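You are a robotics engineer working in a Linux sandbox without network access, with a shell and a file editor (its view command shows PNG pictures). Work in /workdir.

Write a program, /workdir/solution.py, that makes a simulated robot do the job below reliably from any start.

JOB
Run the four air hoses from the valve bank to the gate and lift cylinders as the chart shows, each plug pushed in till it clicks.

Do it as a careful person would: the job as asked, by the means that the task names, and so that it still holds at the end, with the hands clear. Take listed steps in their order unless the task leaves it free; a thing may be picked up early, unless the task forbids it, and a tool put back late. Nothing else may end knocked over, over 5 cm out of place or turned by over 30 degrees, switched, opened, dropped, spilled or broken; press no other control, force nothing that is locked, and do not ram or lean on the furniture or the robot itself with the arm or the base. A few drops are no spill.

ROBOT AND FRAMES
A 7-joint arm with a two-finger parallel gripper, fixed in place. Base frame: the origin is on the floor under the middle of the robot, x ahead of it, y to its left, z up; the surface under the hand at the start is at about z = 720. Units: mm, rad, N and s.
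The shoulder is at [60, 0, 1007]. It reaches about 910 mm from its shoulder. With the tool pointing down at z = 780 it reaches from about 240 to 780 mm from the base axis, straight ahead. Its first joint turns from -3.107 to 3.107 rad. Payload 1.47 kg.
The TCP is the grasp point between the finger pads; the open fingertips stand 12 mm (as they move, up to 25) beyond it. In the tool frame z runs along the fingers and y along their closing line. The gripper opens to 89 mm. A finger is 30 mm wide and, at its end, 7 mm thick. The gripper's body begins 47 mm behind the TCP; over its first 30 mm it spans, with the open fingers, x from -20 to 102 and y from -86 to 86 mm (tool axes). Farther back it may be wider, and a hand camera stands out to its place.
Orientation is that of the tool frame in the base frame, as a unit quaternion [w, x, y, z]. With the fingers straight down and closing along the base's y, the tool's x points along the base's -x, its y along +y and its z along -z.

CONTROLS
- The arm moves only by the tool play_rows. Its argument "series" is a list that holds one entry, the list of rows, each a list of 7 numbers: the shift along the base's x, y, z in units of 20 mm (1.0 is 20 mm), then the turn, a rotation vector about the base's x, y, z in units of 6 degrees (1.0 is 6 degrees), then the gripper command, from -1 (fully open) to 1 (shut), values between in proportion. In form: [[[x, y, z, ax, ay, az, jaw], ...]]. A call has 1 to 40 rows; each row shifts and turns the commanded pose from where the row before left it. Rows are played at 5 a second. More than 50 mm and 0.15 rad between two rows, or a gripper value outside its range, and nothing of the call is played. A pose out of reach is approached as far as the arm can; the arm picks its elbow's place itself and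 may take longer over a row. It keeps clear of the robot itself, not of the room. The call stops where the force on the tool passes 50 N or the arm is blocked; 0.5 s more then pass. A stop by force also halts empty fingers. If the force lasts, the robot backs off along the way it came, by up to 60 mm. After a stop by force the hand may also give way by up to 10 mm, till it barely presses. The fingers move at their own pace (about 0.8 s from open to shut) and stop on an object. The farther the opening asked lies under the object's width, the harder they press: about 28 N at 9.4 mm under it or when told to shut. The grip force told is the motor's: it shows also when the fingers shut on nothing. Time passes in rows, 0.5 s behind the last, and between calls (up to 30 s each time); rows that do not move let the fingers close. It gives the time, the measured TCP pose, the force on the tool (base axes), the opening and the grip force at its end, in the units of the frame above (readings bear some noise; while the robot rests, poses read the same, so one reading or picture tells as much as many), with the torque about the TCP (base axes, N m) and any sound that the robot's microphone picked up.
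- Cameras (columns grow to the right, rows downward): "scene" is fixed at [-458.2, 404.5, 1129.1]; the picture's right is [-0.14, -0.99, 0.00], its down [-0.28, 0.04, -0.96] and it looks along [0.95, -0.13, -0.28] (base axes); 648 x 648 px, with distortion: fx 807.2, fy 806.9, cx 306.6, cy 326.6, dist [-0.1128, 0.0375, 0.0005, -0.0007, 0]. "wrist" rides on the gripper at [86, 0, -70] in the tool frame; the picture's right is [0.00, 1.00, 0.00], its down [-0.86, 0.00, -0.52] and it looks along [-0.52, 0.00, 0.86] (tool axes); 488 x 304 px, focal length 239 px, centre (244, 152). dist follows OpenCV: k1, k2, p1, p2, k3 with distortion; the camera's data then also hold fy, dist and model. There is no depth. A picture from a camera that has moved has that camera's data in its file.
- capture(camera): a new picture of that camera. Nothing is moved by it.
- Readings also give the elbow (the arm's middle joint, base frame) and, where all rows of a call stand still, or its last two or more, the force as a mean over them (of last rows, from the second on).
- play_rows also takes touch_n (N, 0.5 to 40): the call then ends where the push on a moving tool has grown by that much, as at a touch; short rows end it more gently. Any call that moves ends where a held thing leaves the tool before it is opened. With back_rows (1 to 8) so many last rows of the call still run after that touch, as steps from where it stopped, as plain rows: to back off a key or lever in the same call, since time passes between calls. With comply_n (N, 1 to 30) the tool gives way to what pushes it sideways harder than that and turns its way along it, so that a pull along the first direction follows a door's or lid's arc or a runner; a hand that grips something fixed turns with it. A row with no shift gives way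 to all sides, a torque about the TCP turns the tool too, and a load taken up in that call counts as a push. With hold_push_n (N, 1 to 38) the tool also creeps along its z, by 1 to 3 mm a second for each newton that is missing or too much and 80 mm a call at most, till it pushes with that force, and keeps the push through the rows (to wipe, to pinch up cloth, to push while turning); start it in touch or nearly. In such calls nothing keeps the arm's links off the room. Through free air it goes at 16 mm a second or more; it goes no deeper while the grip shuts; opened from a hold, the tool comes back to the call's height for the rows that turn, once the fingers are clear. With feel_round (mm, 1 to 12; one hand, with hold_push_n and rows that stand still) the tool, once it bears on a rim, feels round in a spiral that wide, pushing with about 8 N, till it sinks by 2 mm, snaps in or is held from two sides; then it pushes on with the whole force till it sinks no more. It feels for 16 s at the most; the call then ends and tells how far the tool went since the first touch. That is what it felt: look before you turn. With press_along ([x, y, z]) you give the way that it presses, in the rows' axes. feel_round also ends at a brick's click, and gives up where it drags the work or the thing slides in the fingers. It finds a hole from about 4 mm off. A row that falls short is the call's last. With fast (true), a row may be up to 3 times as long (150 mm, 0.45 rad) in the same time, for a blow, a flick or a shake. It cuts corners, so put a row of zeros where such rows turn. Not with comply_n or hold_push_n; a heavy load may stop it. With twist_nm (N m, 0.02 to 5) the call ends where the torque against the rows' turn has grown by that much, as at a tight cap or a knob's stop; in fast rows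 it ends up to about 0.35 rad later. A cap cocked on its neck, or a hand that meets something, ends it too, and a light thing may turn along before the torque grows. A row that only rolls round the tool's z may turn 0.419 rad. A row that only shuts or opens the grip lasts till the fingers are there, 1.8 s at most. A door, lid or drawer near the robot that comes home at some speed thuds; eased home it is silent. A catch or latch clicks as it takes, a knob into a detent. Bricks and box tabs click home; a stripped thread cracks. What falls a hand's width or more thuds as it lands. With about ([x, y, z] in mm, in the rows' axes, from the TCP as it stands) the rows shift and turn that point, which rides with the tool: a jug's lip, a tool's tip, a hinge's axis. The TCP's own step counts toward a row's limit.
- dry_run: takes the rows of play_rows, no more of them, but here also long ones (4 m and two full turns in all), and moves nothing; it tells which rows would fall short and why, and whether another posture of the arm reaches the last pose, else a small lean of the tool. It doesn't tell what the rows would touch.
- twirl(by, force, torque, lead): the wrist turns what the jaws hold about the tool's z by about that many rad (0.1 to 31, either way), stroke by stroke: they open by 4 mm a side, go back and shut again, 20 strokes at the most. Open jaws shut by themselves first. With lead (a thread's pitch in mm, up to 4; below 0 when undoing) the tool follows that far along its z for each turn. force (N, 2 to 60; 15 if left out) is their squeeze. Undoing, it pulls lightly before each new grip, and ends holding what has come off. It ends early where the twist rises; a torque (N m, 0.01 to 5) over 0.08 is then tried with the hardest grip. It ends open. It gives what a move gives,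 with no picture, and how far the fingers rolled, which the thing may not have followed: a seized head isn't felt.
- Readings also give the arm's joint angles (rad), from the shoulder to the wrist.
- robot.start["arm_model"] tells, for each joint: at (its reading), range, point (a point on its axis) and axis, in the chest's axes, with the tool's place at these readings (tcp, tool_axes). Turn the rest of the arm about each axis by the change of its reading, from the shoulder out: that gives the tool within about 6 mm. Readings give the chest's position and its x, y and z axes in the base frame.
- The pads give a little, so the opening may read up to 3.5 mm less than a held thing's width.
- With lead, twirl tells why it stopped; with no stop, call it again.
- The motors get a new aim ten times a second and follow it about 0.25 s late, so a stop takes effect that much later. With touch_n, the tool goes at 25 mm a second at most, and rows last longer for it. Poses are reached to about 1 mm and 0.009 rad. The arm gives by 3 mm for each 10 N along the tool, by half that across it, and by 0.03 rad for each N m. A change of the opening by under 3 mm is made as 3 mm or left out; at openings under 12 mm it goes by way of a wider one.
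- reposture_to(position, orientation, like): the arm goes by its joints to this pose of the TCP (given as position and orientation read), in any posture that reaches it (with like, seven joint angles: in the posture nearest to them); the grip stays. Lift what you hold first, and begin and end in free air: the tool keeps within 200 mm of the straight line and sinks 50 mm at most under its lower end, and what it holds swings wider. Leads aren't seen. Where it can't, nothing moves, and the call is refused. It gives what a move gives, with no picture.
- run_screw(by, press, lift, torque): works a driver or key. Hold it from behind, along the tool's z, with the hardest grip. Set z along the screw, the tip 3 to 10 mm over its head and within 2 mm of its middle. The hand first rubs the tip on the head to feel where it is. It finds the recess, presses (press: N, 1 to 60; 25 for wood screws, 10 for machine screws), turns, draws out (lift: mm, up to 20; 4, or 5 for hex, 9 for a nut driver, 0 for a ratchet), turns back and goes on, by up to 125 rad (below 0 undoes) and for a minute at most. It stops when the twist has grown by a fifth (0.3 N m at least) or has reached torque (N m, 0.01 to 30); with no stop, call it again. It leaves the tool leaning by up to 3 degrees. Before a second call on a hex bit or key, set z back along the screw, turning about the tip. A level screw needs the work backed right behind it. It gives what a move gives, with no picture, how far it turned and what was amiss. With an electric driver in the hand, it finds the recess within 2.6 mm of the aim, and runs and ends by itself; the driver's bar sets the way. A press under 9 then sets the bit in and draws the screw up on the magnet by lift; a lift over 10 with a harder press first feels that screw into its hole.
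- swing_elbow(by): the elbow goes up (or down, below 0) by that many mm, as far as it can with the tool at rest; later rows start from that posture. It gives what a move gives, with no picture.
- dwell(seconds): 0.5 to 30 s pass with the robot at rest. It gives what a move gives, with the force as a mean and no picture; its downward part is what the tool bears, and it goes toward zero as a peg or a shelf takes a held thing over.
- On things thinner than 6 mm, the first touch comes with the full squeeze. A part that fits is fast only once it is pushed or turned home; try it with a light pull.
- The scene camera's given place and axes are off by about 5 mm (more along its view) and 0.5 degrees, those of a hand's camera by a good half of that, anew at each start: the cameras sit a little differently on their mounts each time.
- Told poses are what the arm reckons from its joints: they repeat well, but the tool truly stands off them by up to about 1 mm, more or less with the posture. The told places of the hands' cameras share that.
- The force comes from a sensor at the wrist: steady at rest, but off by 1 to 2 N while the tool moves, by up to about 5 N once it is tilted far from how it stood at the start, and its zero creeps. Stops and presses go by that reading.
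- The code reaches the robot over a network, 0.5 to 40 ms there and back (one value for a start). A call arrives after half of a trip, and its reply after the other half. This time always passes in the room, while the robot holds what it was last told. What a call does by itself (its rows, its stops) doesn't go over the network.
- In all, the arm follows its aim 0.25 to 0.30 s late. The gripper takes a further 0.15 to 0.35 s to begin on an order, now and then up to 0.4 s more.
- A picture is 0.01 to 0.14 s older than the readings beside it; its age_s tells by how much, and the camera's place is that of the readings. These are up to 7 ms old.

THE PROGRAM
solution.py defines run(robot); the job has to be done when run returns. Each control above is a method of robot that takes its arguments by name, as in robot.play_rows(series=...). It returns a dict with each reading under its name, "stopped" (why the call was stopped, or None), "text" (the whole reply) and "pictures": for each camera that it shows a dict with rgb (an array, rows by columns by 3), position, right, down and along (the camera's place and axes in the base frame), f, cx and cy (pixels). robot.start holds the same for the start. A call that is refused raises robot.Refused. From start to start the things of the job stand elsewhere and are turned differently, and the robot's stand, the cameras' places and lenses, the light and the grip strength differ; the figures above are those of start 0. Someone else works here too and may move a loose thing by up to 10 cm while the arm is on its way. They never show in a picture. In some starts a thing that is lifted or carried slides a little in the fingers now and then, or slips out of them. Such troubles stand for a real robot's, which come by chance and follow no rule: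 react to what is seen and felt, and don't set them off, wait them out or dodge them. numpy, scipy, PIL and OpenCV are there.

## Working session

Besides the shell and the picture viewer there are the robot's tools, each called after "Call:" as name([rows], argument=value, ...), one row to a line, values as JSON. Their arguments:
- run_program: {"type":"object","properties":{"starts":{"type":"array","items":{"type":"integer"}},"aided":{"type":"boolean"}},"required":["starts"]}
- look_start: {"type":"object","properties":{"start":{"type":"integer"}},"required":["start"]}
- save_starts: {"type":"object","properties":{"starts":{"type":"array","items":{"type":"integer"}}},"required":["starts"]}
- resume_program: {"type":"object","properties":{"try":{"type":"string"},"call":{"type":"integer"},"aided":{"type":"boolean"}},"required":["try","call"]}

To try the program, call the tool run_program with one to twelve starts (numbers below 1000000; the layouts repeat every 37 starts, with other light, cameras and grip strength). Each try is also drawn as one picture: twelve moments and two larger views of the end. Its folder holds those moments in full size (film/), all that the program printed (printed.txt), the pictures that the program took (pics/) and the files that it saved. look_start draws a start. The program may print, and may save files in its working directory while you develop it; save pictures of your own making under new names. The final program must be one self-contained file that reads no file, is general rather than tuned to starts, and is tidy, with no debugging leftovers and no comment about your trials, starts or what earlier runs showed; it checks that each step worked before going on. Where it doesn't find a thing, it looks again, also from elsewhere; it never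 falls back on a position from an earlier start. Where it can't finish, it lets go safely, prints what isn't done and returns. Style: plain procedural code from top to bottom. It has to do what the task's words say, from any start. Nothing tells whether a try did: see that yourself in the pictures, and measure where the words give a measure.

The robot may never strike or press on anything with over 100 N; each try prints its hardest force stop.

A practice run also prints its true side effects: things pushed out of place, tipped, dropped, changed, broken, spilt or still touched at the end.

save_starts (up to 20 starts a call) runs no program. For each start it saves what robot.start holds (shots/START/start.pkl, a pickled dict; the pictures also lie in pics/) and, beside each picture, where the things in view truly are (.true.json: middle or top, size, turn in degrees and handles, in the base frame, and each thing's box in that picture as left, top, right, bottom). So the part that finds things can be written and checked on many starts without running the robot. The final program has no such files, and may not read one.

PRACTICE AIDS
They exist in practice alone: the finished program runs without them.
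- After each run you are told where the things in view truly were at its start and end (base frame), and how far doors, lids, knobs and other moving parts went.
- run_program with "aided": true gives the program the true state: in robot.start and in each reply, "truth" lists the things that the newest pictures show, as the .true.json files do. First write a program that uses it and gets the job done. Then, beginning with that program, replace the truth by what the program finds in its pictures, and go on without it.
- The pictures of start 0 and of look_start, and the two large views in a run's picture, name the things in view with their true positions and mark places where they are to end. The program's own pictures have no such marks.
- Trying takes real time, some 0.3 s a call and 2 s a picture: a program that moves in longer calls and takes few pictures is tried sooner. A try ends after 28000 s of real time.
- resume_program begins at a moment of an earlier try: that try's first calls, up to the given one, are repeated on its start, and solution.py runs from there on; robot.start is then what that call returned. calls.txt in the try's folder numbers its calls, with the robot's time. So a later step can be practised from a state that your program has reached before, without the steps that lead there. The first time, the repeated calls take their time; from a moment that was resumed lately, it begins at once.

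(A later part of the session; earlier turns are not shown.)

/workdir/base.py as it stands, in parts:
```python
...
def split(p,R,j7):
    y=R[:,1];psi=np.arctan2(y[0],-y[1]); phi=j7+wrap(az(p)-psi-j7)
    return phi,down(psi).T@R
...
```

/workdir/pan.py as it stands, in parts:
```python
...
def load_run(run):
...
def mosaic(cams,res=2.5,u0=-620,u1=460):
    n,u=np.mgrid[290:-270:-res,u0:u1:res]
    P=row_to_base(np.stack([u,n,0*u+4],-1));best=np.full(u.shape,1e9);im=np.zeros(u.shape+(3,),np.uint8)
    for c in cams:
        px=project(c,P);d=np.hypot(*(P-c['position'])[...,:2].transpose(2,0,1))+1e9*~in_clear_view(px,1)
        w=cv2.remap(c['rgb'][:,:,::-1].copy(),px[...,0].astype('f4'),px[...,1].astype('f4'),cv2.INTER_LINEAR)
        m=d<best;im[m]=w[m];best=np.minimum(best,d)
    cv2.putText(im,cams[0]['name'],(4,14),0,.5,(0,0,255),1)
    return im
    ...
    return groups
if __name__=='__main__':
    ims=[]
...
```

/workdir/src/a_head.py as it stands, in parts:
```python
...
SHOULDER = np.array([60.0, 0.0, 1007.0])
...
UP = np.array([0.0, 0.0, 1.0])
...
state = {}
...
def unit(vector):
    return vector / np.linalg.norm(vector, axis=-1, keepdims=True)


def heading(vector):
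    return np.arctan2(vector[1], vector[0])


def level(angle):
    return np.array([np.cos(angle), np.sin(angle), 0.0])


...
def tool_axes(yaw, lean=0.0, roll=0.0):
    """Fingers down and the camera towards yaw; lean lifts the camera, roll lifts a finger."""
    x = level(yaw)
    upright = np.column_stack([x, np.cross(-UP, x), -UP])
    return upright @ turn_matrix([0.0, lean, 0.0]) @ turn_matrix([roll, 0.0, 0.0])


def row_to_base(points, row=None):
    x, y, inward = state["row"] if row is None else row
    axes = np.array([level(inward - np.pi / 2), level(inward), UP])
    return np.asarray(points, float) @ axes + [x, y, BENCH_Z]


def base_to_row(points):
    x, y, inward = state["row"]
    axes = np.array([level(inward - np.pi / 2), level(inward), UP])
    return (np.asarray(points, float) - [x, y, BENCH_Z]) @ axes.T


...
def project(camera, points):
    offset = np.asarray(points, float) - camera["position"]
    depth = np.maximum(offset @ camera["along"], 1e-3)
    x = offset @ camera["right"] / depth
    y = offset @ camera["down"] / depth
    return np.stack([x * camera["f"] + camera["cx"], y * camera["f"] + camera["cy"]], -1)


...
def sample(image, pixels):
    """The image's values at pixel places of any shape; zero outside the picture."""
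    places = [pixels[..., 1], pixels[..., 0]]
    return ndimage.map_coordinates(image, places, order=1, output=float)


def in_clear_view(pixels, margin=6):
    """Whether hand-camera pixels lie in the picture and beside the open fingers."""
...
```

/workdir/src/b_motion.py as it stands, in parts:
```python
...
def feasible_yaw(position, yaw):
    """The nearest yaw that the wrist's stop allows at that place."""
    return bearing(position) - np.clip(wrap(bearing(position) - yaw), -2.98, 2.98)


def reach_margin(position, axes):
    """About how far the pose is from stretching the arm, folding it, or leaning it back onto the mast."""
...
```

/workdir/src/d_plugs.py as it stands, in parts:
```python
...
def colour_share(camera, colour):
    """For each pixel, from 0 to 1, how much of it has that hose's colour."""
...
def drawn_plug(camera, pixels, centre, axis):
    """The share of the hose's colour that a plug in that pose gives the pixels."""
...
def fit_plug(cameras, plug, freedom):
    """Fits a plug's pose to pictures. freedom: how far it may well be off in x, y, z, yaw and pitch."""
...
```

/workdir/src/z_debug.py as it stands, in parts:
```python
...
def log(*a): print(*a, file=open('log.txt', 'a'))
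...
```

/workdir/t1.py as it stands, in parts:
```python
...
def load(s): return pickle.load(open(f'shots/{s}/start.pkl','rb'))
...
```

View /tmp/a.png

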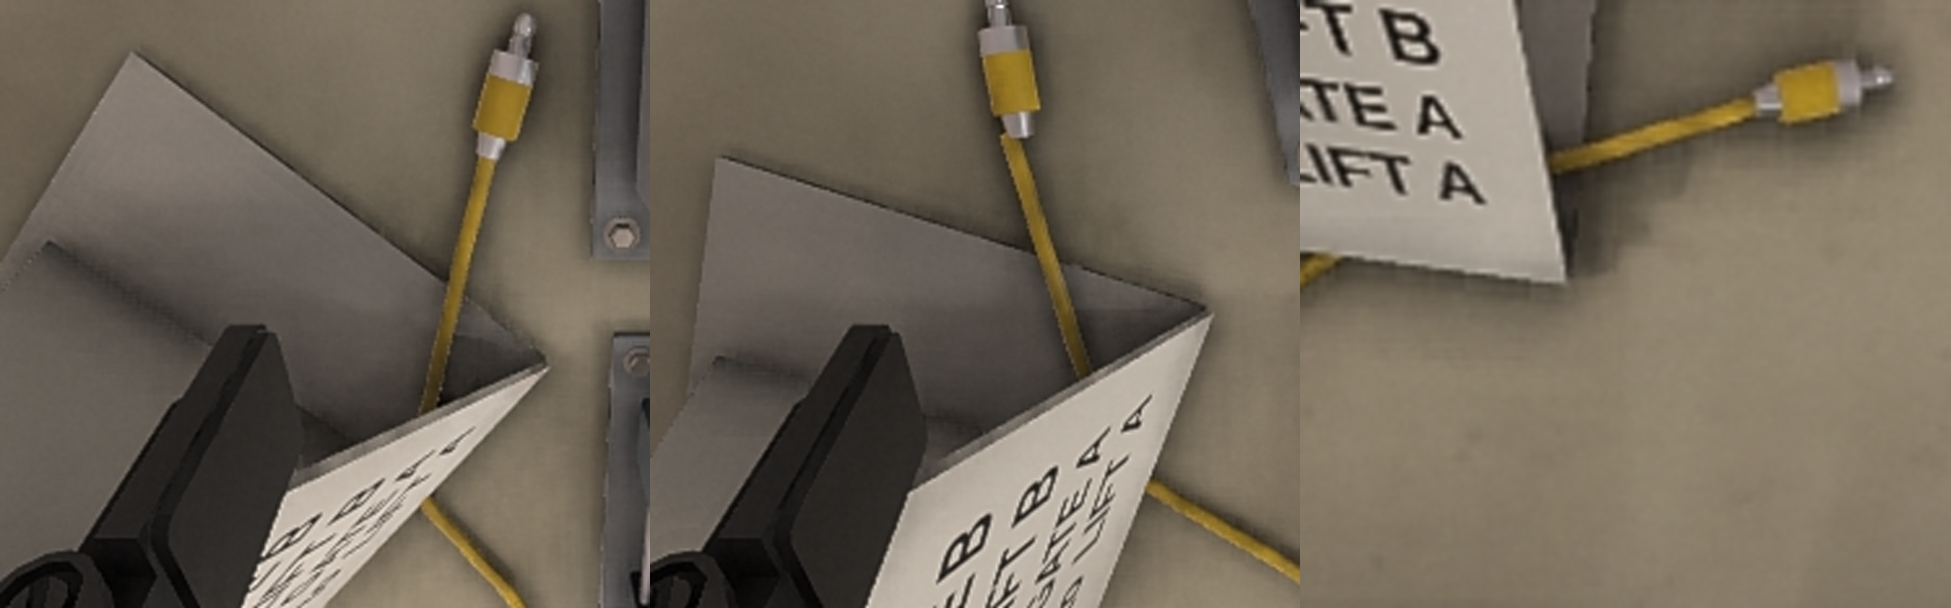

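```bash
cd /workdir && cat t12.py dev.py; python3 t12.py | cut -c1-220; python3 - <<'E'
import json
for s in range(37):
    d=json.load(open(f'/workdir/shots/{s}/pics/000_scene.true.json'))
    print(s,[(t['name'][0],t['top_z']-720) for t in d['things'] if 'air hose' in t['name'] and t['top_z']>728.5],end='; ')
E
```

```text
exec(open('dev.py').read())
R=pickle.load(open('rows.pkl','rb'))
for s in range(37):
    state['row']=np.array(R[s]);T=truth(s);o=f'{s:2d} h{np.degrees(R[s][2]):3.0f} '
    for c in('blue','green','red','yellow'):
        P=sorted([base_to_row(p) for n,p,d in T if n==c],key=lambda p:p[0])
        o+=' | '+c[0]+' '+' '.join(f'{p[0]:4.0f},{p[1]:4.0f}' for p in P).ljust(19)
    print(o)
import pickle,glob,json,sys,os
def log(*a): pass
for f in sorted(glob.glob('src/[a-y]_*.py')): exec(compile(open(f).read(),f,'exec'))
np.set_printoptions(precision=2,suppress=True,linewidth=200)
def truth(s):
    T={}
    for c in('scene','wrist'):
        for t in json.load(open(f'shots/{s%37}/pics/000_{c}.true.json'))['things']: T[(t['name'],tuple(t['centre']))]=t
    out=[]
    for (n,c),t in T.items():
        if n.endswith('plug'):
            h=[v for k,v in T.items() if k[0]==n.split()[0]+' air hose']
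            c=np.array(c);cs=np.array(h[0]['corners']);e=cs[np.linalg.norm(cs-c,axis=1).argmin()]
            d=unit(c-e);out.append((n.split()[0],c-7*d,d))
    return out
 0 h 45  | b -350, -35  145, -92 | g -287, -73  213, -55 | r -176, 118  323, 176 | y -235, 197  266, 230
 1 h 45  | b -375,-124  126,-149 | g -267, -44  228,-130 | r -157, 148  343, 127 | y -190,  83  297, 192
 2 h 45  | b -344,-101  157, -77 | g -150,-112  351,-114 | r -218, 123  281, 139 | y -298, 197  162,  82
 3 h 45  | b -367, -40  108,-171 | g -239,-139  259,-111 | r -153,  96  348, 106 | y -176, 169  205, -97
 4 h 45  | b -318, -72  180,-141 | g -334,-161  155, -72 | r -138,  96  364,  92 | y -190, 185  312, 189
 5 h 45  | b -378,-154  124,-154 | g -122, -76  380, -86 | r -362,  97  139, 106 | y -302, 159  198, 207
 6 h  0  | b -272,-159  208, -29 | g -182, -51           | r -346, 129  155, 111 | y -306, 170  196, 195
 7 h 45  | b -263, -63  239, -75 | g -312,-148  189,-113 | r -305, 117  196,  96 | y -182, 142  317, 197
 8 h 45  | b -190, -39  305,-128 | g -278,-132  147,  54 | r -171, 108  324, 147 | y -131, 171  365, 108
 9 h 45  | b -346, -40  142,-160 | g -180, -76  318,-139 | r -189,  87  313, 105 | y -277, 139  206, 274
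10 h 90  | b -344, -44  146,-149 | g -259,-177  222, -41 | r -336,  93  166, 104 | y  161, 171          
11 h  0  | b -323,-103  176,-163 | g -229, -92  271, -46 | r -221, 136  281, 128 | y -297, 113  205,  89
12 h 45  | b -129,-153  372,-170 | g -138,-100  364,-121 | r -247, 119  255, 111 | y -266, 230  235, 198
13 h 90  | b -236,-171  266,-179 | g -319, -88  182, -72 | r -217, 101  285, 100 | y -174, 156  328, 168
14 h 45  | b -234, -62  268, -47 | g -201,-101  301, -91 | r -159, 134           | y -260, 104  236, 173
15 h 45  | b -225, -61  277, -49 | g -175,-132  325, -87 | r -330, 147  172, 121 | y -295, 219  203, 162
16 h 45  | b -348,-107  150,-172 | g -254, -98  246, -49 | r -275, 206  218, 113 | y -167, 202  333, 154
17 h  0  | b -367, -64  134, -79 | g -183, -45           | r -200,  73           | y -307,  90  189, 177
18 h  0  | b -335,-170  166,-140 | g -199, -60  303, -82 | r -199, 104  303,  85 | y -170, 161  328, 226
19 h 90  | b -321, -94  180, -68 | g -164, -75  334,-134 | r -174, 110  325, 162 | y -100, 199  370,  84
20 h 45  | b -376, -91  121,-168 | g -294,-122  203, -45 | r -144,   9  291, 151 | y -277, 165  221, 100
21 h 45  | b -156,-138  346,-146 | g -318,-124  182, -87 | r -352, 131  149, 138 | y -230, 221  268, 155
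22 h 45  | b -162, -72  338,-114 | g -192,-140  311,-152 | r -258, 127  229, 194 | y -157, 165  340,  95
23 h 90  | b -173,-164  329,-186 | g -358,-108  144,-128 | r -258, 231  233, 125 | y -370, 167  127, 163
24 h 45  | b -340,-113  161,-134 | g -245,-129  256,-164 | r -316,  88  186, 109 | y -227, 114  270, 186
25 h  0  | b -156,-177  338,-177 | g -254, -70  248, -91 | r -188,  96  311, 157 | y -270, 138  229,  88
26 h 45  | b -357, -38  127,-166 | g  180, -88           | r -182, 108  320,  87 | y -295, 124  207, 162
27 h 45  | b -305,-108  195, -60 | g -148,-118  354,-140 | r -308, 212  168, 106 | y -343, 133  156, 165
28 h 90  | b -202,-160  285, -50 | g -257, -81  244,-102 | r -174,  83  328,  92 | y -267, 101  231, 162
29 h 90  | b -162, -89  339,-106 | g -318,-177  178,-176 | r -179,  93  319, 163 | y -314, 205  187, 172
30 h 45  | b -308,-137  193,-159 | g -315, -52  183,-112 | r -238,  93  263, 115 | y -227, 217  276, 207
31 h 45  | b -210, -47  291, -72 | g -322,-139  179,-129 | r -251, 127  250, 128 | y -207,  95  295,  96
32 h  0  | b -317,-155  185,-154 | g -160, -67  342, -80 | r -119, 104           | y -297, 119  200, 186
33 h 45  | b -159,-141  341, -93 | g -346,-116  151, -47 | r -196, 105  305,  86 | y -282, 188  220, 200
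34 h  0  | b -313,-167  172, -43 | g -179, -61  311, -84 | r -154, 139  347,  99 | y -321, 214  179, 168
35 h 90  | b -318, -57  173,-164 | g -173,-157  328,-123 | r -227,  87  274, 128 | y -331, 125  167, 184
36 h  0  | b -171, -58  331, -69 | g -343, -67  159, -92 | r -303, 117  198,  99 | y -302, 210  196, 145
0 [('b', 10.0), ('g', 9.0)]; 1 [('r', 9.0)]; 2 [('y', 9.0)]; 3 [('b', 9.0), ('y', 14.0)]; 4 [('b', 9.0)]; 5 []; 6 [('b', 11.0)]; 7 []; 8 [('b', 9.0), ('y', 11.0), ('g', 11.0)]; 9 [('y', 13.0)]; 10 [('g', 9.0)]; 11 []; 12 []; 13 []; 14 [('r', 10.0)]; 15 []; 16 []; 17 [('g', 10.0)]; 18 []; 19 [('y', 9.0), ('g', 10.0)]; 20 [('r', 86.0), ('g', 10.0)]; 21 []; 22 [('y', 11.0)]; 23 [('y', 10.0)]; 24 []; 25 [('r', 10.0)]; 26 [('b', 9.0)]; 27 [('r', 9.0)]; 28 [('b', 9.0)]; 29 []; 30 []; 31 []; 32 []; 33 []; 34 [('g', 10.0)]; 35 [('g', 11.0)]; 36 []; 
```

```bash
cd /workdir && grep -h -B3 "TROUBLE something is in the way of the [a-z]* plug" runs/020_*/log.txt | grep -v "^steps\|^===\|^--" | sed 's/stopped in row.*measured one//' | cut -c1-330; echo; grep -h "^grip" runs/0[12]*/log.txt | awk '{print $2}' | sort -n | uniq -c | tr '\n' ';'
```

```text
close green [ 198.6 -137.3    8.5] [-9.5 -3.3] 0.91
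hover [ 0.2 -0.2  0. ] 0.4 0.89
TROUBLE something is in the way of the green plug 409.9 257 stopped in row 9: the force on the tool changed by as much as was asked; the commanded pose now lies on the row's line, as far along as the tool got [ 190.7 -134.5   30.6] [ 0.1  0.4 -0.1  2.2  0.1  0.5  0.8]
close green [ 202.4 -135.9    7.7] [-6.6 -3.3] 0.87
hover [0.4 0.3 0. ] 0.8 0.79
TROUBLE something is in the way of the green plug 196.9 118 stopped in row 9: the force on the tool changed by as much as was asked; the commanded pose now lies on the row's line, as far along as the tool got [ 195.7 -134.8   30.9] [-1.1  0.4  0.1  2.3 -0.1  0.5  0.8]
close blue [-134.2 -100.5    7.7] [172.3  -4.1] 0.95
hover [-0.6 -0.2 -0. ] -0.7 0.93
TROUBLE something is in the way of the blue plug 108.6 65 stopped in row 9: the force on the tool changed by as much as was asked; the commanded pose now lies on the row's line, as far along as the tool got [-133.2 -101.7   31.7] [-0.5  0.2  0.9  2.6 -0.5  0.3 -1.4]
close red [-88.3 138.2   3.7] [16.8  5. ] 0.89
hover [ 1.4 -0.3  0. ] 2.3 0.75
TROUBLE something is in the way of the red plug 343.6 220 stopped in row 9: the force on the tool changed by as much as was asked; the commanded pose now lies on the row's line, as far along as the tool got [-77.4 142.   31.2] [ 0.6  0.8 -0.1  1.5  0.1  0.8  0.9]
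close red [-88.1 141.1   5.8] [16.1 -0.6] 0.88
hover [-0.3 -0.4  0.1] 1.5 0.76
TROUBLE something is in the way of the red plug 403.0 263 stopped in row 9: the force on the tool changed by as much as was asked; the commanded pose now lies on the row's line, as far along as the tool got [-76.4 139.9  33.6] [0.4 0.7 0.1 1.8 0.1 0.5 0.9]
close blue [-136.1  -90.4    7.6] [175.5  -3.6] 0.96
hover [ 0.7 -0.2  0. ] -0.9 0.95
TROUBLE something is in the way of the blue plug 166.7 109 stopped in row 9: the force on the tool changed by as much as was asked; the commanded pose now lies on the row's line, as far along as the tool got [-134.8  -89.8   31.1] [-1.4  0.2  0.7  2.6 -0.3  0.4 -1.9]
   reset [-0.7  0.3  0.   1.6 -0.   1.3 -2.2] [-0.7  0.2 -0.   1.8  0.   1.1 -2.2]
close blue [-136.   -90.3    7.3] [175.2  -3.4] 0.96
hover [0.4 0.1 0. ] -0.6 0.94
TROUBLE something is in the way of the blue plug 195.5 129 stopped in row 9: the force on the tool changed by as much as was asked; the commanded pose now lies on the row's line, as far along as the tool got [-135.1  -90.    31.3] [-0.7  0.1  0.1  2.6 -0.   0.4 -2.1]
close blue [-136.2  -90.1    8.7] [175.1  -3.4] 0.98
hover [0.4 0.1 0. ] -0.5 0.95
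TROUBLE something is in the way of the blue plug 277.2 187 stopped in row 9: the force on the tool changed by as much as was asked; the commanded pose now lies on the row's line, as far along as the tool got [-134.4  -90.3   30.7] [-1.   0.1  0.4  2.6 -0.2  0.4 -1.9]
close red [-72.4 130.5   8.4] [12.  14.5] 0.89
hover [-1.  -0.1  0. ] 1.5 0.7
TROUBLE something is in the way of the red plug 777.2 483 stopped in row 9: the force on the tool changed by as much as was asked; the commanded pose now lies on the row's line, as far along as the tool got [-65.  131.3  32.3] [ 0.5  0.7  0.1  1.7 -0.   0.7  1.1]
close red [-74.5 132.    7.8] [11.9  5.5] 0.9
hover [-1.7 -0.2  0. ] 1.2 0.74
TROUBLE something is in the way of the red plug 809.1 508 stopped in row 9: the force on the tool changed by as much as was asked; the commanded pose now lies on the row's line, as far along as the tool got [-66.4 135.   31.2] [ 0.7  0.8 -0.2  1.6  0.2  0.8  1. ]
close red [-74.7 131.7   8.2] [13.3  3.3] 0.91
hover [-2.  -0.3  0. ] -0.1 0.74
TROUBLE something is in the way of the red plug 847.2 537 stopped in row 9: the force on the tool changed by as much as was asked; the commanded pose now lies on the row's line, as far along as the tool got [-66.6 134.2  30.6] [ 0.5  0.7  0.1  1.6 -0.1  0.8  1.2]

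      1 0.0;      3 0.1;     12 0.2;     16 0.3;     27 0.4;     32 0.5;     41 0.6;     33 0.7;     29 0.8;     23 0.9;     17 1.0;     19 1.1;      8 1.2;      7 1.3;      6 1.4;      1 1.5;      1 2.0;      1 2.2;      1 2.7;      1 3.1;      1 4.1;      2 4.3;      1 28.4;
```

```bash
cd /workdir && python3 - <<'E'
import glob,re
# depth of grip vs. insertion outcome
rows=[]
for f in sorted(glob.glob('runs/01[6-9]*/log.txt')+glob.glob('runs/020*/log.txt')):
    L=open(f).read().split('\n')
    for i,l in enumerate(L):
        if l.startswith('grip'):
            g=[float(x) for x in re.search(r'\[(.*?)\]',l).group(1).split()]
            nxt=[]
            for m in L[i+1:]:
                if m.startswith(('===','steps')): break
                nxt.append(m)
            d=24.5-g[2]
            if d<5: rows.append((round(d,1),f[5:16],l[:70],[m.strip()[:100] for m in nxt if 'in hand' in m or 'TROUBLE' in m or 'put down' in m or 'gap' in m], sum('push' in m for m in nxt)))
for r in sorted(rows): print(r)
E
```

```text
Traceback (most recent call last):
  File "<stdin>", line 8, in <module>
AttributeError: 'NoneType' object has no attribute 'group'
```

```bash
cd /workdir && cat > depth.py <<'E'
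import glob,re,sys
rows=[]
for f in sorted(sum((glob.glob(f'runs/{p}*/log.txt') for p in sys.argv[1:]),[])):
    L=open(f).read().split('\n')
    for i,l in enumerate(L):
        m=re.search(r'\[(.*?)\]',l)
        if l.startswith('grip') and m:
            g=[float(x) for x in m.group(1).split()]
            nxt=[]
            for m in L[i+1:]:
                if m.startswith(('===','steps')): break
                nxt.append(m)
            d=24.5-g[2]
            if d<4.5: rows.append((round(d,1),f[5:16],l[:60],[m.strip()[:60] for m in nxt if 'in hand' in m or 'TROUBLE' in m or 'put down' in m or 'gap' in m], sum('push' in m for m in nxt)))
for r in sorted(rows): print(*r)
E
python3 depth.py 017 018 019 020
```

```text
-0.8 020_start0/ grip 4.3 [ 1.8 -0.5 25.3] 15.3 [-0.2, 0.5, 0.5] ['put down 173.33563975360326 -111.0'] 0
1.2 020_start34 grip 1.2 [ 2.5 -0.3 23.3] 15.7 [-0.2, 0.2, 0.1] ['put down -241.2718193666385 -66.0'] 0
1.5 020_start34 grip 1.1 [ 7.   0.2 23. ] 15.7 [-0.1, -0.2, -0.3] ['put down 303.656508781148 -121.0'] 0
2.0 020_start25 grip 0.7 [ 1.4 -0.  22.5] 16.0 [0.1, 0.6, 0.1] ['put down -24.67299007127061 125.0'] 0
2.6 020_start8/ grip 0.9 [ 2.6  0.2 21.9] 15.8 [-0.2, 0.2, 0.1] ['put down 199.41957005358609 -66.0'] 0
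2.8 020_start0/ grip 2.0 [16.3  0.1 21.7] 15.9 [1.4, -0.2, 2.6] ['put down 120.68867043996309 -116.0'] 0
2.8 020_start20 grip 0.6 [16.1 -0.1 21.7] 15.5 [-0.1, -0.2, 0.1] ['put down -540.0 -45.0'] 0
2.9 020_start10 grip 4.1 [ 2.  -0.8 21.6] 15.5 [-0.1, -0.5, 0.1] ['in hand [-2.9 -0.6 24.9] -2.7 0.88 []', 'gap valve 2 [-0.1  0.  -0. ] 0.99'] 2
2.9 020_start8/ grip 0.4 [ 2.3  0.1 21.6] 15.5 [0.1, -0.2, 0.3] ['put down -8.152171934799103 125.0'] 0
3.1 020_start3/ grip 0.4 [ 2.2 -0.3 21.4] 16.1 [-0.2, 0.3, 0.3] ['put down -27.436860234501527 125.0'] 0
3.2 019_start25 grip 1.1 [13.5  0.3 21.3] 16.0 [0.2, 0.2, -0.2] ['put down -541.0 -81.0'] 0
3.2 020_start23 grip 0.6 [ 8.   1.4 21.3] 15.8 [-0.4, -0.5, 3.9] ['in hand [-20.3   3.1  52.9] -16.1 0.78 []', 'gap valve 1 [-0.4 -0.8 -0. ] 0.49'] 2
3.2 020_start25 grip 0.7 [ 2.1  0.2 21.3] 16.0 [-0.2, -0.1, 0.0] ['put down -540.0 -45.0'] 0
3.3 019_start19 grip 0.6 [ 1.9 -0.1 21.2] 16.0 [-0.5, 0.6, 2.2] ['put down -19.650580227400656 125.0'] 0
3.5 019_start2/ grip 2.7 [ 6.4  0.6 21. ] 16.0 [0.4, 1.1, 1.1] ['put down -272.0 -81.0'] 0
3.5 020_start34 grip 0.6 [ 1.9 -0.1 21. ] 15.9 [0.0, 0.1, 0.0] ['in hand [-15.6   0.8  36.6] -9.8 0.86 []', 'gap lift B [-0.3  0.8  0. ] 1.0'] 2
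3.7 020_start9/ grip 0.5 [ 2.  -0.2 20.8] 16.0 [-0.8, -0.4, 0.0] ['put down -540.0 -45.0'] 0
3.8 019_start2/ grip 0.9 [ 2.9 -0.7 20.7] 16.0 [-0.6, -0.6, 0.2] ['put down -101.97395239335329 -66.0'] 0
3.9 020_start29 grip 3.1 [ 2.  -0.  20.6] 15.6 [0.5, -0.1, -0.2] ['in hand [ 0.4  1.  23.5] -3.2 0.91 []', 'gap valve 2 [ 0.4  0.5 -0. ] 0.98'] 2
4.0 020_start29 grip 0.4 [ 2.1 -0.1 20.5] 15.6 [0.4, 0.2, 0.4] ['put down -540.0 -45.0'] 0
4.2 020_start8/ grip 2.2 [ 1.7  1.8 20.3] 15.5 [0.0, -0.4, 0.4] ['in hand [ 0.8  1.  21.2] 9.4 0.85 []', 'gap gate B [-0.   0.6 -0. ] 0.96', 'gap gate A [ 0.3  0.1 -0. ] 0.9', 'gap gate B [-0.5  0.4 -0. ] 0.96', 'gap valve 1 [ 0.4  0.3 -0. ] 0.94', 'gap valve 2 [0.4 0.4 0. ] 1.0', 'gap valve 3 [ 0.3  0.4 -0. ] 0.92', 'gap valve 4 [ 0.4  0.6 -0. ] 0.97', 'gap lift A [-0.1  0.6 -0. ] 0.95', 'gap lift B [-0.4  1.   0. ] 1.0'] 5
4.4 019_start2/ grip 0.6 [ 1.6 -0.1 20.1] 16.0 [-0.3, -0.3, -0.3] ['put down -19.315797510583785 125.0'] 0
4.4 020_start17 grip 0.8 [ 2.3 -0.5 20.1] 15.7 [-0.1, 0.1, 0.0] ['put down -474.0 -45.0'] 0
4.4 020_start20 grip 0.8 [ 1.6  0.2 20.1] 16.0 [0.4, -0.2, 0.1] ['in hand [-9.  -0.9 30.1] -6.3 0.83 []', 'gap lift A [-0.1  0.5 -0. ] 0.94'] 2
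```

```bash
cd /workdir && python3 pan.py /tmp/a.png 4 runs/020_start29:215:380 runs/020_start34:70:450 runs/020_start8:75:300; awk '/=== draw red/,/start_over/' runs/020_start29/log.txt | cut -c1-170 | grep -v "^steps\|push"
```

```text
=== draw red 363.6 230
close red [-185.3   96.3    5.9] [-173.    -3.1] 0.91
hover [-0.5  0.2 -0. ] 1.3 0.88
grip 0.4 [ 2.1 -0.1 20.5] 15.6 [0.4, 0.2, 0.4]
   put down -540.0 -45.0
   reset [ 1.1  0.3  0.   1.6 -0.   1.3 -0.4] [ 1.1  0.2  0.   1.8 -0.   1.1 -0.4]
   reset [ 1.   0.3  0.7  1.6 -0.1  1.3 -0. ] [ 1.1  0.2  0.5  1.8 -0.1  1.1  0. ]
=== connect red 421.2 267
close red [-76.  111.9   7.8] [ 8.9 -4.7] 0.9
   reset [ 0.9  0.3  0.7  1.6 -0.1  1.3  1.3] [ 1.   0.2  0.4  1.8 -0.1  1.2  1.3]
hover [-0.1 -0.2 -0. ] -0.2 0.89
grip 0.5 [ 1.6 -0.2 18.5] 16.1 [0.4, 0.2, -0.1]
in hand [-4.2  1.2 24.5] -0.6 0.77 []
   heard snap 288
   gap valve 1 [ 0.2  0.3 -0. ] 0.94
```

View /tmp/a.png

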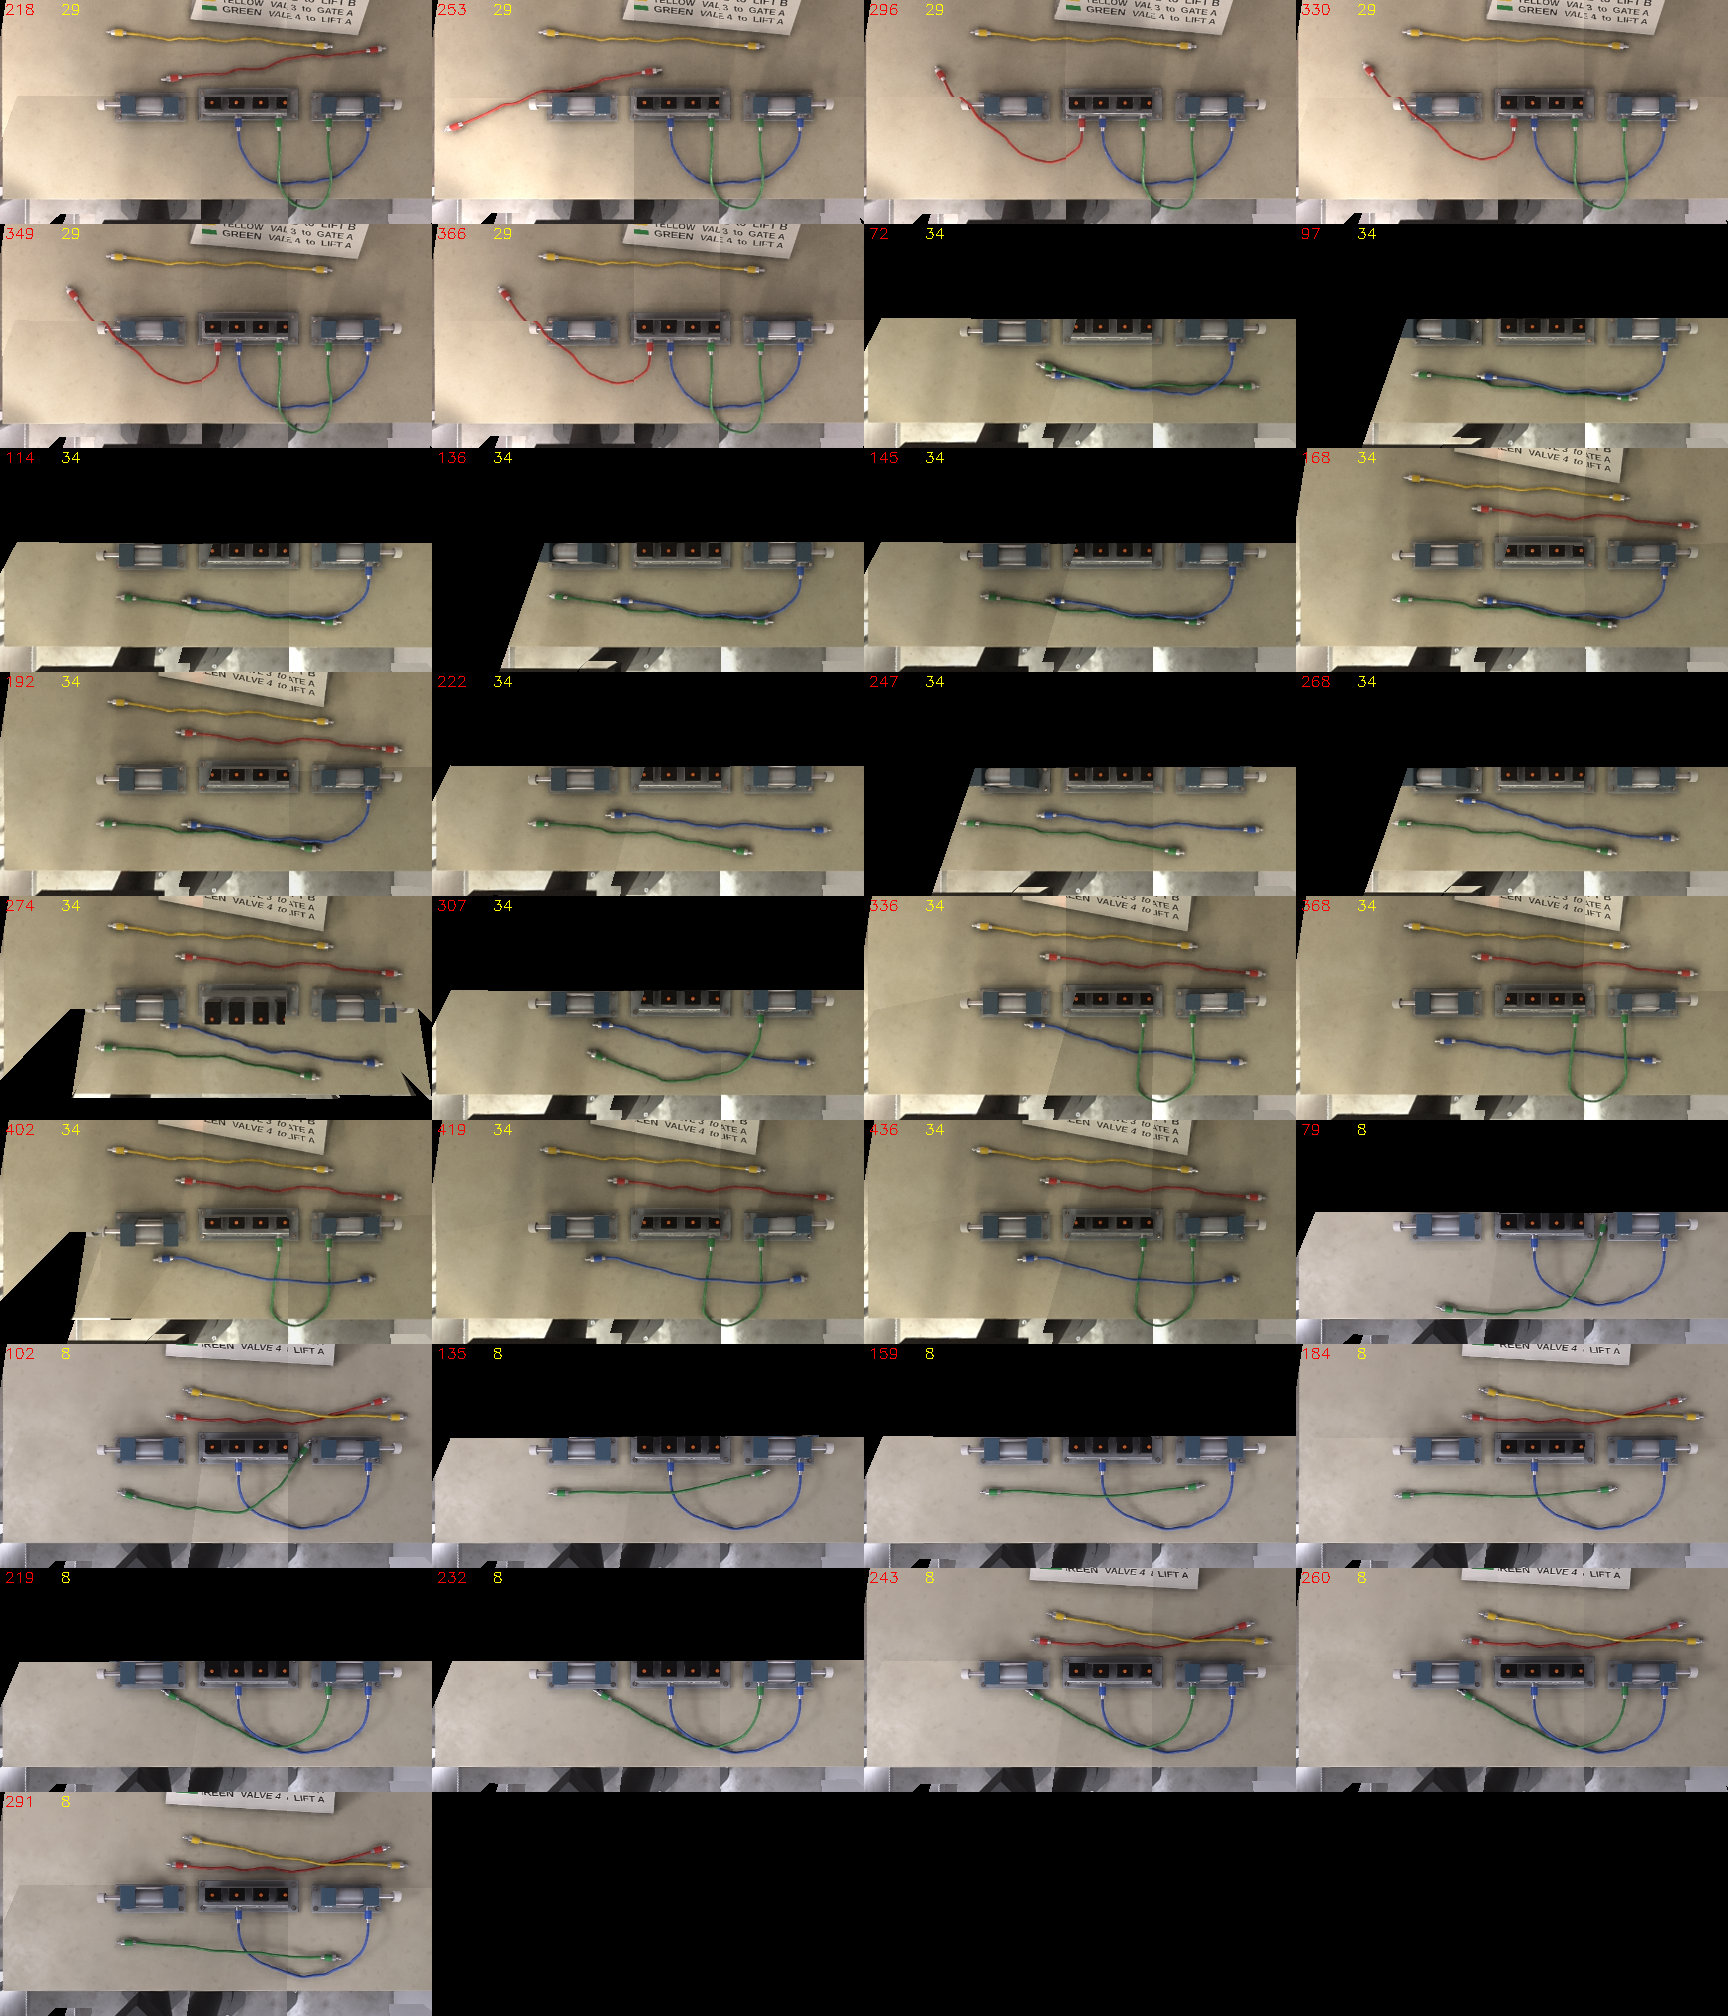

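```bash
cd /workdir && grep -A4 "=== lay_out blue 6\|=== connect blue 6" runs/020_start34/log.txt | cut -c1-200 | head -20; cat > t15.py <<'E'
exec(open('dev.py').read())
R=pickle.load(open('rows.pkl','rb'))
for s in (34,32,36,17,25,6,11,18,29,23,10,12):
    state['row']=np.array(R[s]);o=f'{s} sh {base_to_row(SHOULDER)[:2].round()} '
    for u,n,a in ((290,-110,0),(340,-110,0),(380,-110,0),(200,-140,0),(-540,-45,np.pi),(-464,102,2.4),(-350,200,np.pi),(-130,150,.3)):
        c=row_to_base([u,n,8]);ax=level(state['row'][2]-np.pi/2+a)
        m=[]
        for lean in (0,.25):
            A=tool_axes(feasible_yaw(c,heading(ax)),lean);m.append(int(reach_margin(c-A@[2,0,18],A)))
        o+=f' | {u},{n}: {m}'
    print(o)
E
python3 t15.py
```

```text
=== connect blue 68.7 45
close blue [183.6 -39.6   7.4] [15.7 -4.2] 0.98
hover [ 0.2 -0.1  0. ] 0.5 0.95
grip 0.6 [ 1.9 -0.1 21. ] 15.9 [0.0, 0.1, 0.0]
in hand [-15.6   0.8  36.6] -9.8 0.86 []
--
=== lay_out blue 641.7 410
close blue [ 286.5 -105.5   11.3] [  3.5 -14.7] 0.98
TROUBLE there is no room for the fingers at the blue plug 648.8 414 None [ 235.2 -111.8  133.9] [-0.4  0.7 -0.8  1.7  0.6  0.7  0. ]
   reset [-1.1  0.3  0.   1.6 -0.   1.3 -1.1] [-1.1  0.2 -0.   1.8  0.   1.2 -1.1]
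steps [(45, 'b', 'connect', [291.0, -106.0]), (59, 'b', 'draw_further', [-206.0, -54.0]), (60, 'b', 'lay_out', [-206.0, -54.0]), (60, 'b', 'lay_out', [291.0, -106.0])]
--
=== connect blue 667.6 429
close blue [ 286.9 -106.    13.7] [  4.  -17.8] 0.97
TROUBLE there is no room for the fingers at the blue plug 673.9 433 None [ 236.  -116.1  133.8] [-0.8  0.6 -0.3  1.7  0.1  0.6  0.2]
steps [(59, 'b', 'draw_further', [-206.0, -53.0]), (60, 'b', 'lay_out', [-206.0, -53.0]), (60, 'b', 'lay_out', [291.0, -106.0]), (65, 'b', 'pull_clear', [-206.0, -53.0])]
steps [(59, 'b', 'draw_further', [-206.0, -53.0]), (60, 'b', 'lay_out', [-206.0, -53.0]), (60, 'b', 'lay_out', [291.0, -106.0]), (65, 'b', 'pull_clear', [-206.0, -53.0])]
34 sh [-342. -389.]  | 290,-110: [24, 80] | 340,-110: [-21, 35] | 380,-110: [-58, 0] | 200,-140: [118, 174] | -540,-45: [151, 150] | -464,102: [201, 190] | -350,200: [124, 121] | -130,150: [135, 172]
32 sh [-140. -340.]  | 290,-110: [192, 182] | 340,-110: [183, 200] | 380,-110: [147, 202] | 200,-140: [150, 131] | -540,-45: [197, 187] | -464,102: [167, 206] | -350,200: [135, 154] | -130,150: [194, 193]
36 sh [-286. -389.]  | 290,-110: [75, 130] | 340,-110: [30, 86] | 380,-110: [-6, 50] | 200,-140: [169, 206] | -540,-45: [165, 161] | -464,102: [193, 196] | -350,200: [121, 124] | -130,150: [153, 185]
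17 sh [-192. -389.]  | 290,-110: [158, 210] | 340,-110: [114, 168] | 380,-110: [78, 133] | 200,-140: [182, 173] | -540,-45: [193, 185] | -464,102: [154, 212] | -350,200: [104, 117] | -130,150: [171, 193]
25 sh [-341. -340.]  | 290,-110: [44, 101] | 340,-110: [-3, 55] | 380,-110: [-40, 17] | 200,-140: [138, 196] | -540,-45: [132, 114] | -464,102: [179, 170] | -350,200: [173, 170] | -130,150: [181, 205]
6 sh [-237. -340.]  | 290,-110: [140, 196] | 340,-110: [94, 151] | 380,-110: [57, 114] | 200,-140: [189, 178] | -540,-45: [163, 157] | -464,102: [196, 185] | -350,200: [162, 171] | -130,150: [199, 194]
11 sh [-192. -389.]  | 290,-110: [158, 211] | 340,-110: [115, 169] | 380,-110: [79, 134] | 200,-140: [181, 173] | -540,-45: [193, 185] | -464,102: [154, 212] | -350,200: [104, 117] | -130,150: [172, 193]
18 sh [-140. -340.]  | 290,-110: [192, 182] | 340,-110: [183, 200] | 380,-110: [147, 202] | 200,-140: [150, 131] | -540,-45: [197, 187] | -464,102: [167, 205] | -350,200: [135, 154] | -130,150: [194, 193]
29 sh [-173. -503.]  | 290,-110: [108, 154] | 340,-110: [69, 117] | 380,-110: [37, 87] | 200,-140: [195, 198] | -540,-45: [127, 164] | -464,102: [44, 101] | -350,200: [-10, 1] | -130,150: [60, 79]
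23 sh [-236. -453.]  | 290,-110: [87, 138] | 340,-110: [44, 97] | 380,-110: [10, 63] | 200,-140: [178, 204] | -540,-45: [202, 195] | -464,102: [115, 170] | -350,200: [51, 58] | -130,150: [102, 128]
10 sh [-227. -453.]  | 290,-110: [94, 145] | 340,-110: [52, 105] | 380,-110: [18, 71] | 200,-140: [185, 201] | -540,-45: [200, 197] | -464,102: [112, 167] | -350,200: [49, 58] | -130,150: [103, 128]
12 sh [-146. -457.]  | 290,-110: [158, 205] | 340,-110: [118, 167] | 380,-110: [85, 136] | 200,-140: [184, 176] | -540,-45: [145, 186] | -464,102: [73, 131] | -350,200: [26, 42] | -130,150: [107, 124]
```

```bash
cd /workdir && cat > t16.py <<'E'
exec(open('pan.py').read().split("if __name__")[0])
import re
def cost(cameras,plug):
    t=0
    for camera in cameras:
        scale=camera['f']/((plug['centre']-camera['position'])@camera['along']);mid=project(camera,plug['centre']-4*plug['axis'])
        off=np.stack(np.mgrid[-60:61,-60:61],-1).reshape(-1,2);px=mid.round()+off[np.hypot(*off.T)<27*scale];px=px[in_clear_view(px,1)]
        t+=((drawn_plug(camera,px,plug['centre'],plug['axis'])-sample(colour_share(camera,plug['colour']),px))**2).sum()
    return t
tiles=[]
for run in sorted(glob.glob('runs/020_*')):
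    cams={int(c['name']):c for c in load_run(run)};L=open(run+'/log.txt').read().split('\n')
    for i,l in enumerate(L):
        if l.startswith('close'):
            j=max(k for k in range(i) if L[k].startswith('==='));call=int(L[j].split()[-1])
            p,a=[np.array(x.split(),float) for x in re.findall(r'\[(.*?)\]',l)]
            if p[2]<9.8 and p[2]>5 : continue
            cs=[cams[k] for k in sorted(cams) if k>call][:2]
            ang=np.radians(a);ax=np.cos(ang[1])*level(ang[0]+state['row'][2]-np.pi/2)+np.sin(ang[1])*UP
            plug=dict(colour=l.split()[1],centre=row_to_base(p),axis=ax)
            flat=dict(plug,centre=np.array([*plug['centre'][:2],728]),axis=level(heading(ax)));flat=fit_plug(cs,flat,[8,8,1e-3,.3,1e-5])
            base=np.degrees(np.arccos(unit(cs[0]['position']-plug['centre'])@unit(cs[1]['position']-plug['centre'])))
            print(len(tiles),run[-2:],call,l[:60],'flat',round(flat['match'],2),'cost',round(cost(cs,plug)),round(cost(cs,flat)),'base',round(base))
            ts=[]
            for c in cs:
                x,y=project(c,plug['centre']).round().astype(int);im=cv2.copyMakeBorder(c['rgb'][:,:,::-1].copy(),50,50,50,50,0)
                ts.append(cv2.resize(im[y:y+100,x+15:x+85],None,fx=1.6,fy=1.6,interpolation=2))
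            t=np.hstack(ts);cv2.putText(t,str(len(tiles)),(2,14),0,.5,(0,0,255),1);tiles.append(t)
tiles+=[tiles[0]*0]*(-len(tiles)%8)
cv2.imwrite('/tmp/a.png',np.vstack([np.hstack(tiles[i:i+8]) for i in range(0,len(tiles),8)]))
E
python3 t16.py
```

```text
0 10 21 close green [-261.7 -173.4    3.2] [-164.    -4.7] 0.65 flat 0.61 cost 169 204 base 30
1 10 112 close green [ 237.5 -120.2    2.2] [30.7 -6.5] 0.45 flat 0.44 cost 445 470 base 29
2 10 154 close green [ 198.4 -138.9    4.8] [ 1.7 -5.1] 0.88 flat 0.87 cost 131 152 base 29
3 10 173 close green [-295.7  -89.6    3.9] [174.   -5.7] 0.82 flat 0.79 cost 127 163 base 29
4 10 341 close red [-338.7   96.8    3.6] [-179.6   -5. ] 0.95 flat 0.91 cost 107 149 base 29
5 10 378 close red [-84.5 123.9   3.5] [16.  -5.7] 0.94 flat 0.9 cost 112 148 base 27
6 10 514 close yellow [-382.3  -58.7    4.2] [154.7  -6.5] 0.81 flat 0.8 cost 155 182 base 30
7 20 394 close red [-399.5  141.4   12.1] [151.6 -10.3] 0.95 flat 0.91 cost 105 154 base 29
8 23 307 close red [-264.1  240.     3. ] [162.1  -9.7] 0.92 flat 0.87 cost 130 166 base 29
9 23 420 close red [-70.1 -19.4  40.9] [88.6 -1.4] 0.22 flat 0.02 cost 524 498 base 34
10 23 439 close red [-70.2 -18.9  39.9] [88.8 -1. ] 0.22 flat 0.02 cost 528 487 base 33
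11 23 458 close red [-70.1 -18.7  42.4] [88.8  0.5] 0.25 flat 0.03 cost 521 496 base 34
12 23 624 close red [-116.5  -18.    10.7] [-1.7 -1.8] 0.11 flat 0.09 cost 452 442 base 30
13 25 568 close yellow [-30.6 104.8  10.2] [12.4 -7. ] 0.84 flat 0.84 cost 134 139 base 29
14 29 306 close red [-422.   103.    14.1] [130.9 -26.1] 0.96 flat 0.88 cost 107 198 base 30
15 29 342 close red [-431.  113.   12.] [133.9 -21.7] 0.96 flat 0.93 cost 103 163 base 30
16 29 359 close red [-430.9  113.1   11.7] [134.  -21.1] 0.96 flat 0.93 cost 104 154 base 29
17 t3 209 close red [-88.3 138.2   3.7] [16.8  5. ] 0.89 flat 0.81 cost 64 111 base 28
18 t3 278 close yellow [-229.3  174.5    5. ] [162.3  -5. ] 0.92 flat 0.9 cost 126 150 base 30
19 t3 447 close red [-420.6  105.4   11.5] [138.  -25.6] 0.95 flat 0.93 cost 113 162 base 30
20 t3 477 close red [-418.   117.    10.8] [135.4 -18.4] 0.94 flat 0.94 cost 107 151 base 30
21 34 410 close blue [ 286.5 -105.5   11.3] [  3.5 -14.7] 0.98 flat 0.94 cost 105 159 base 30
22 34 429 close blue [ 286.9 -106.    13.7] [  4.  -17.8] 0.97 flat 0.88 cost 102 198 base 31
23 34 511 close blue [ 284.6 -138.2   10.6] [ 0.6 -9.3] 0.98 flat 0.96 cost 103 137 base 29
24 t8 194 close green [150.3 -72.6  10.6] [  5.9 -10.4] 0.92 flat 0.91 cost 108 145 base 30
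25 t8 223 close green [-191.3  -27.8   16.9] [151.1  15.1] 0.08 flat 0.07 cost 381 377 base 31
26 t8 236 close green [-190.6  -28.3   14.1] [151.5  11. ] 0.1 flat 0.1 cost 370 364 base 31
27 t8 253 close green [-191.   -28.3   14. ] [151.7   9.8] 0.08 flat 0.07 cost 384 377 base 31
28 t8 330 close green [ 151.6 -121.5   10.3] [ 3.4 -9.4] 0.92 flat 0.91 cost 113 136 base 30
29 t8 718 close red [-366.1  158.7   11.8] [135.  -18.5] 0.96 flat 0.93 cost 103 166 base 30
30 t9 314 close yellow [-71.5 107.  -26.5] [-11.  -16.8] 0.63 flat 0.07 cost 336 605 base 24
31 t9 434 close yellow [-169.9  170.8   42.8] [-3.  34.7] 0.74 flat 0.4 cost 441 575 base 29
```

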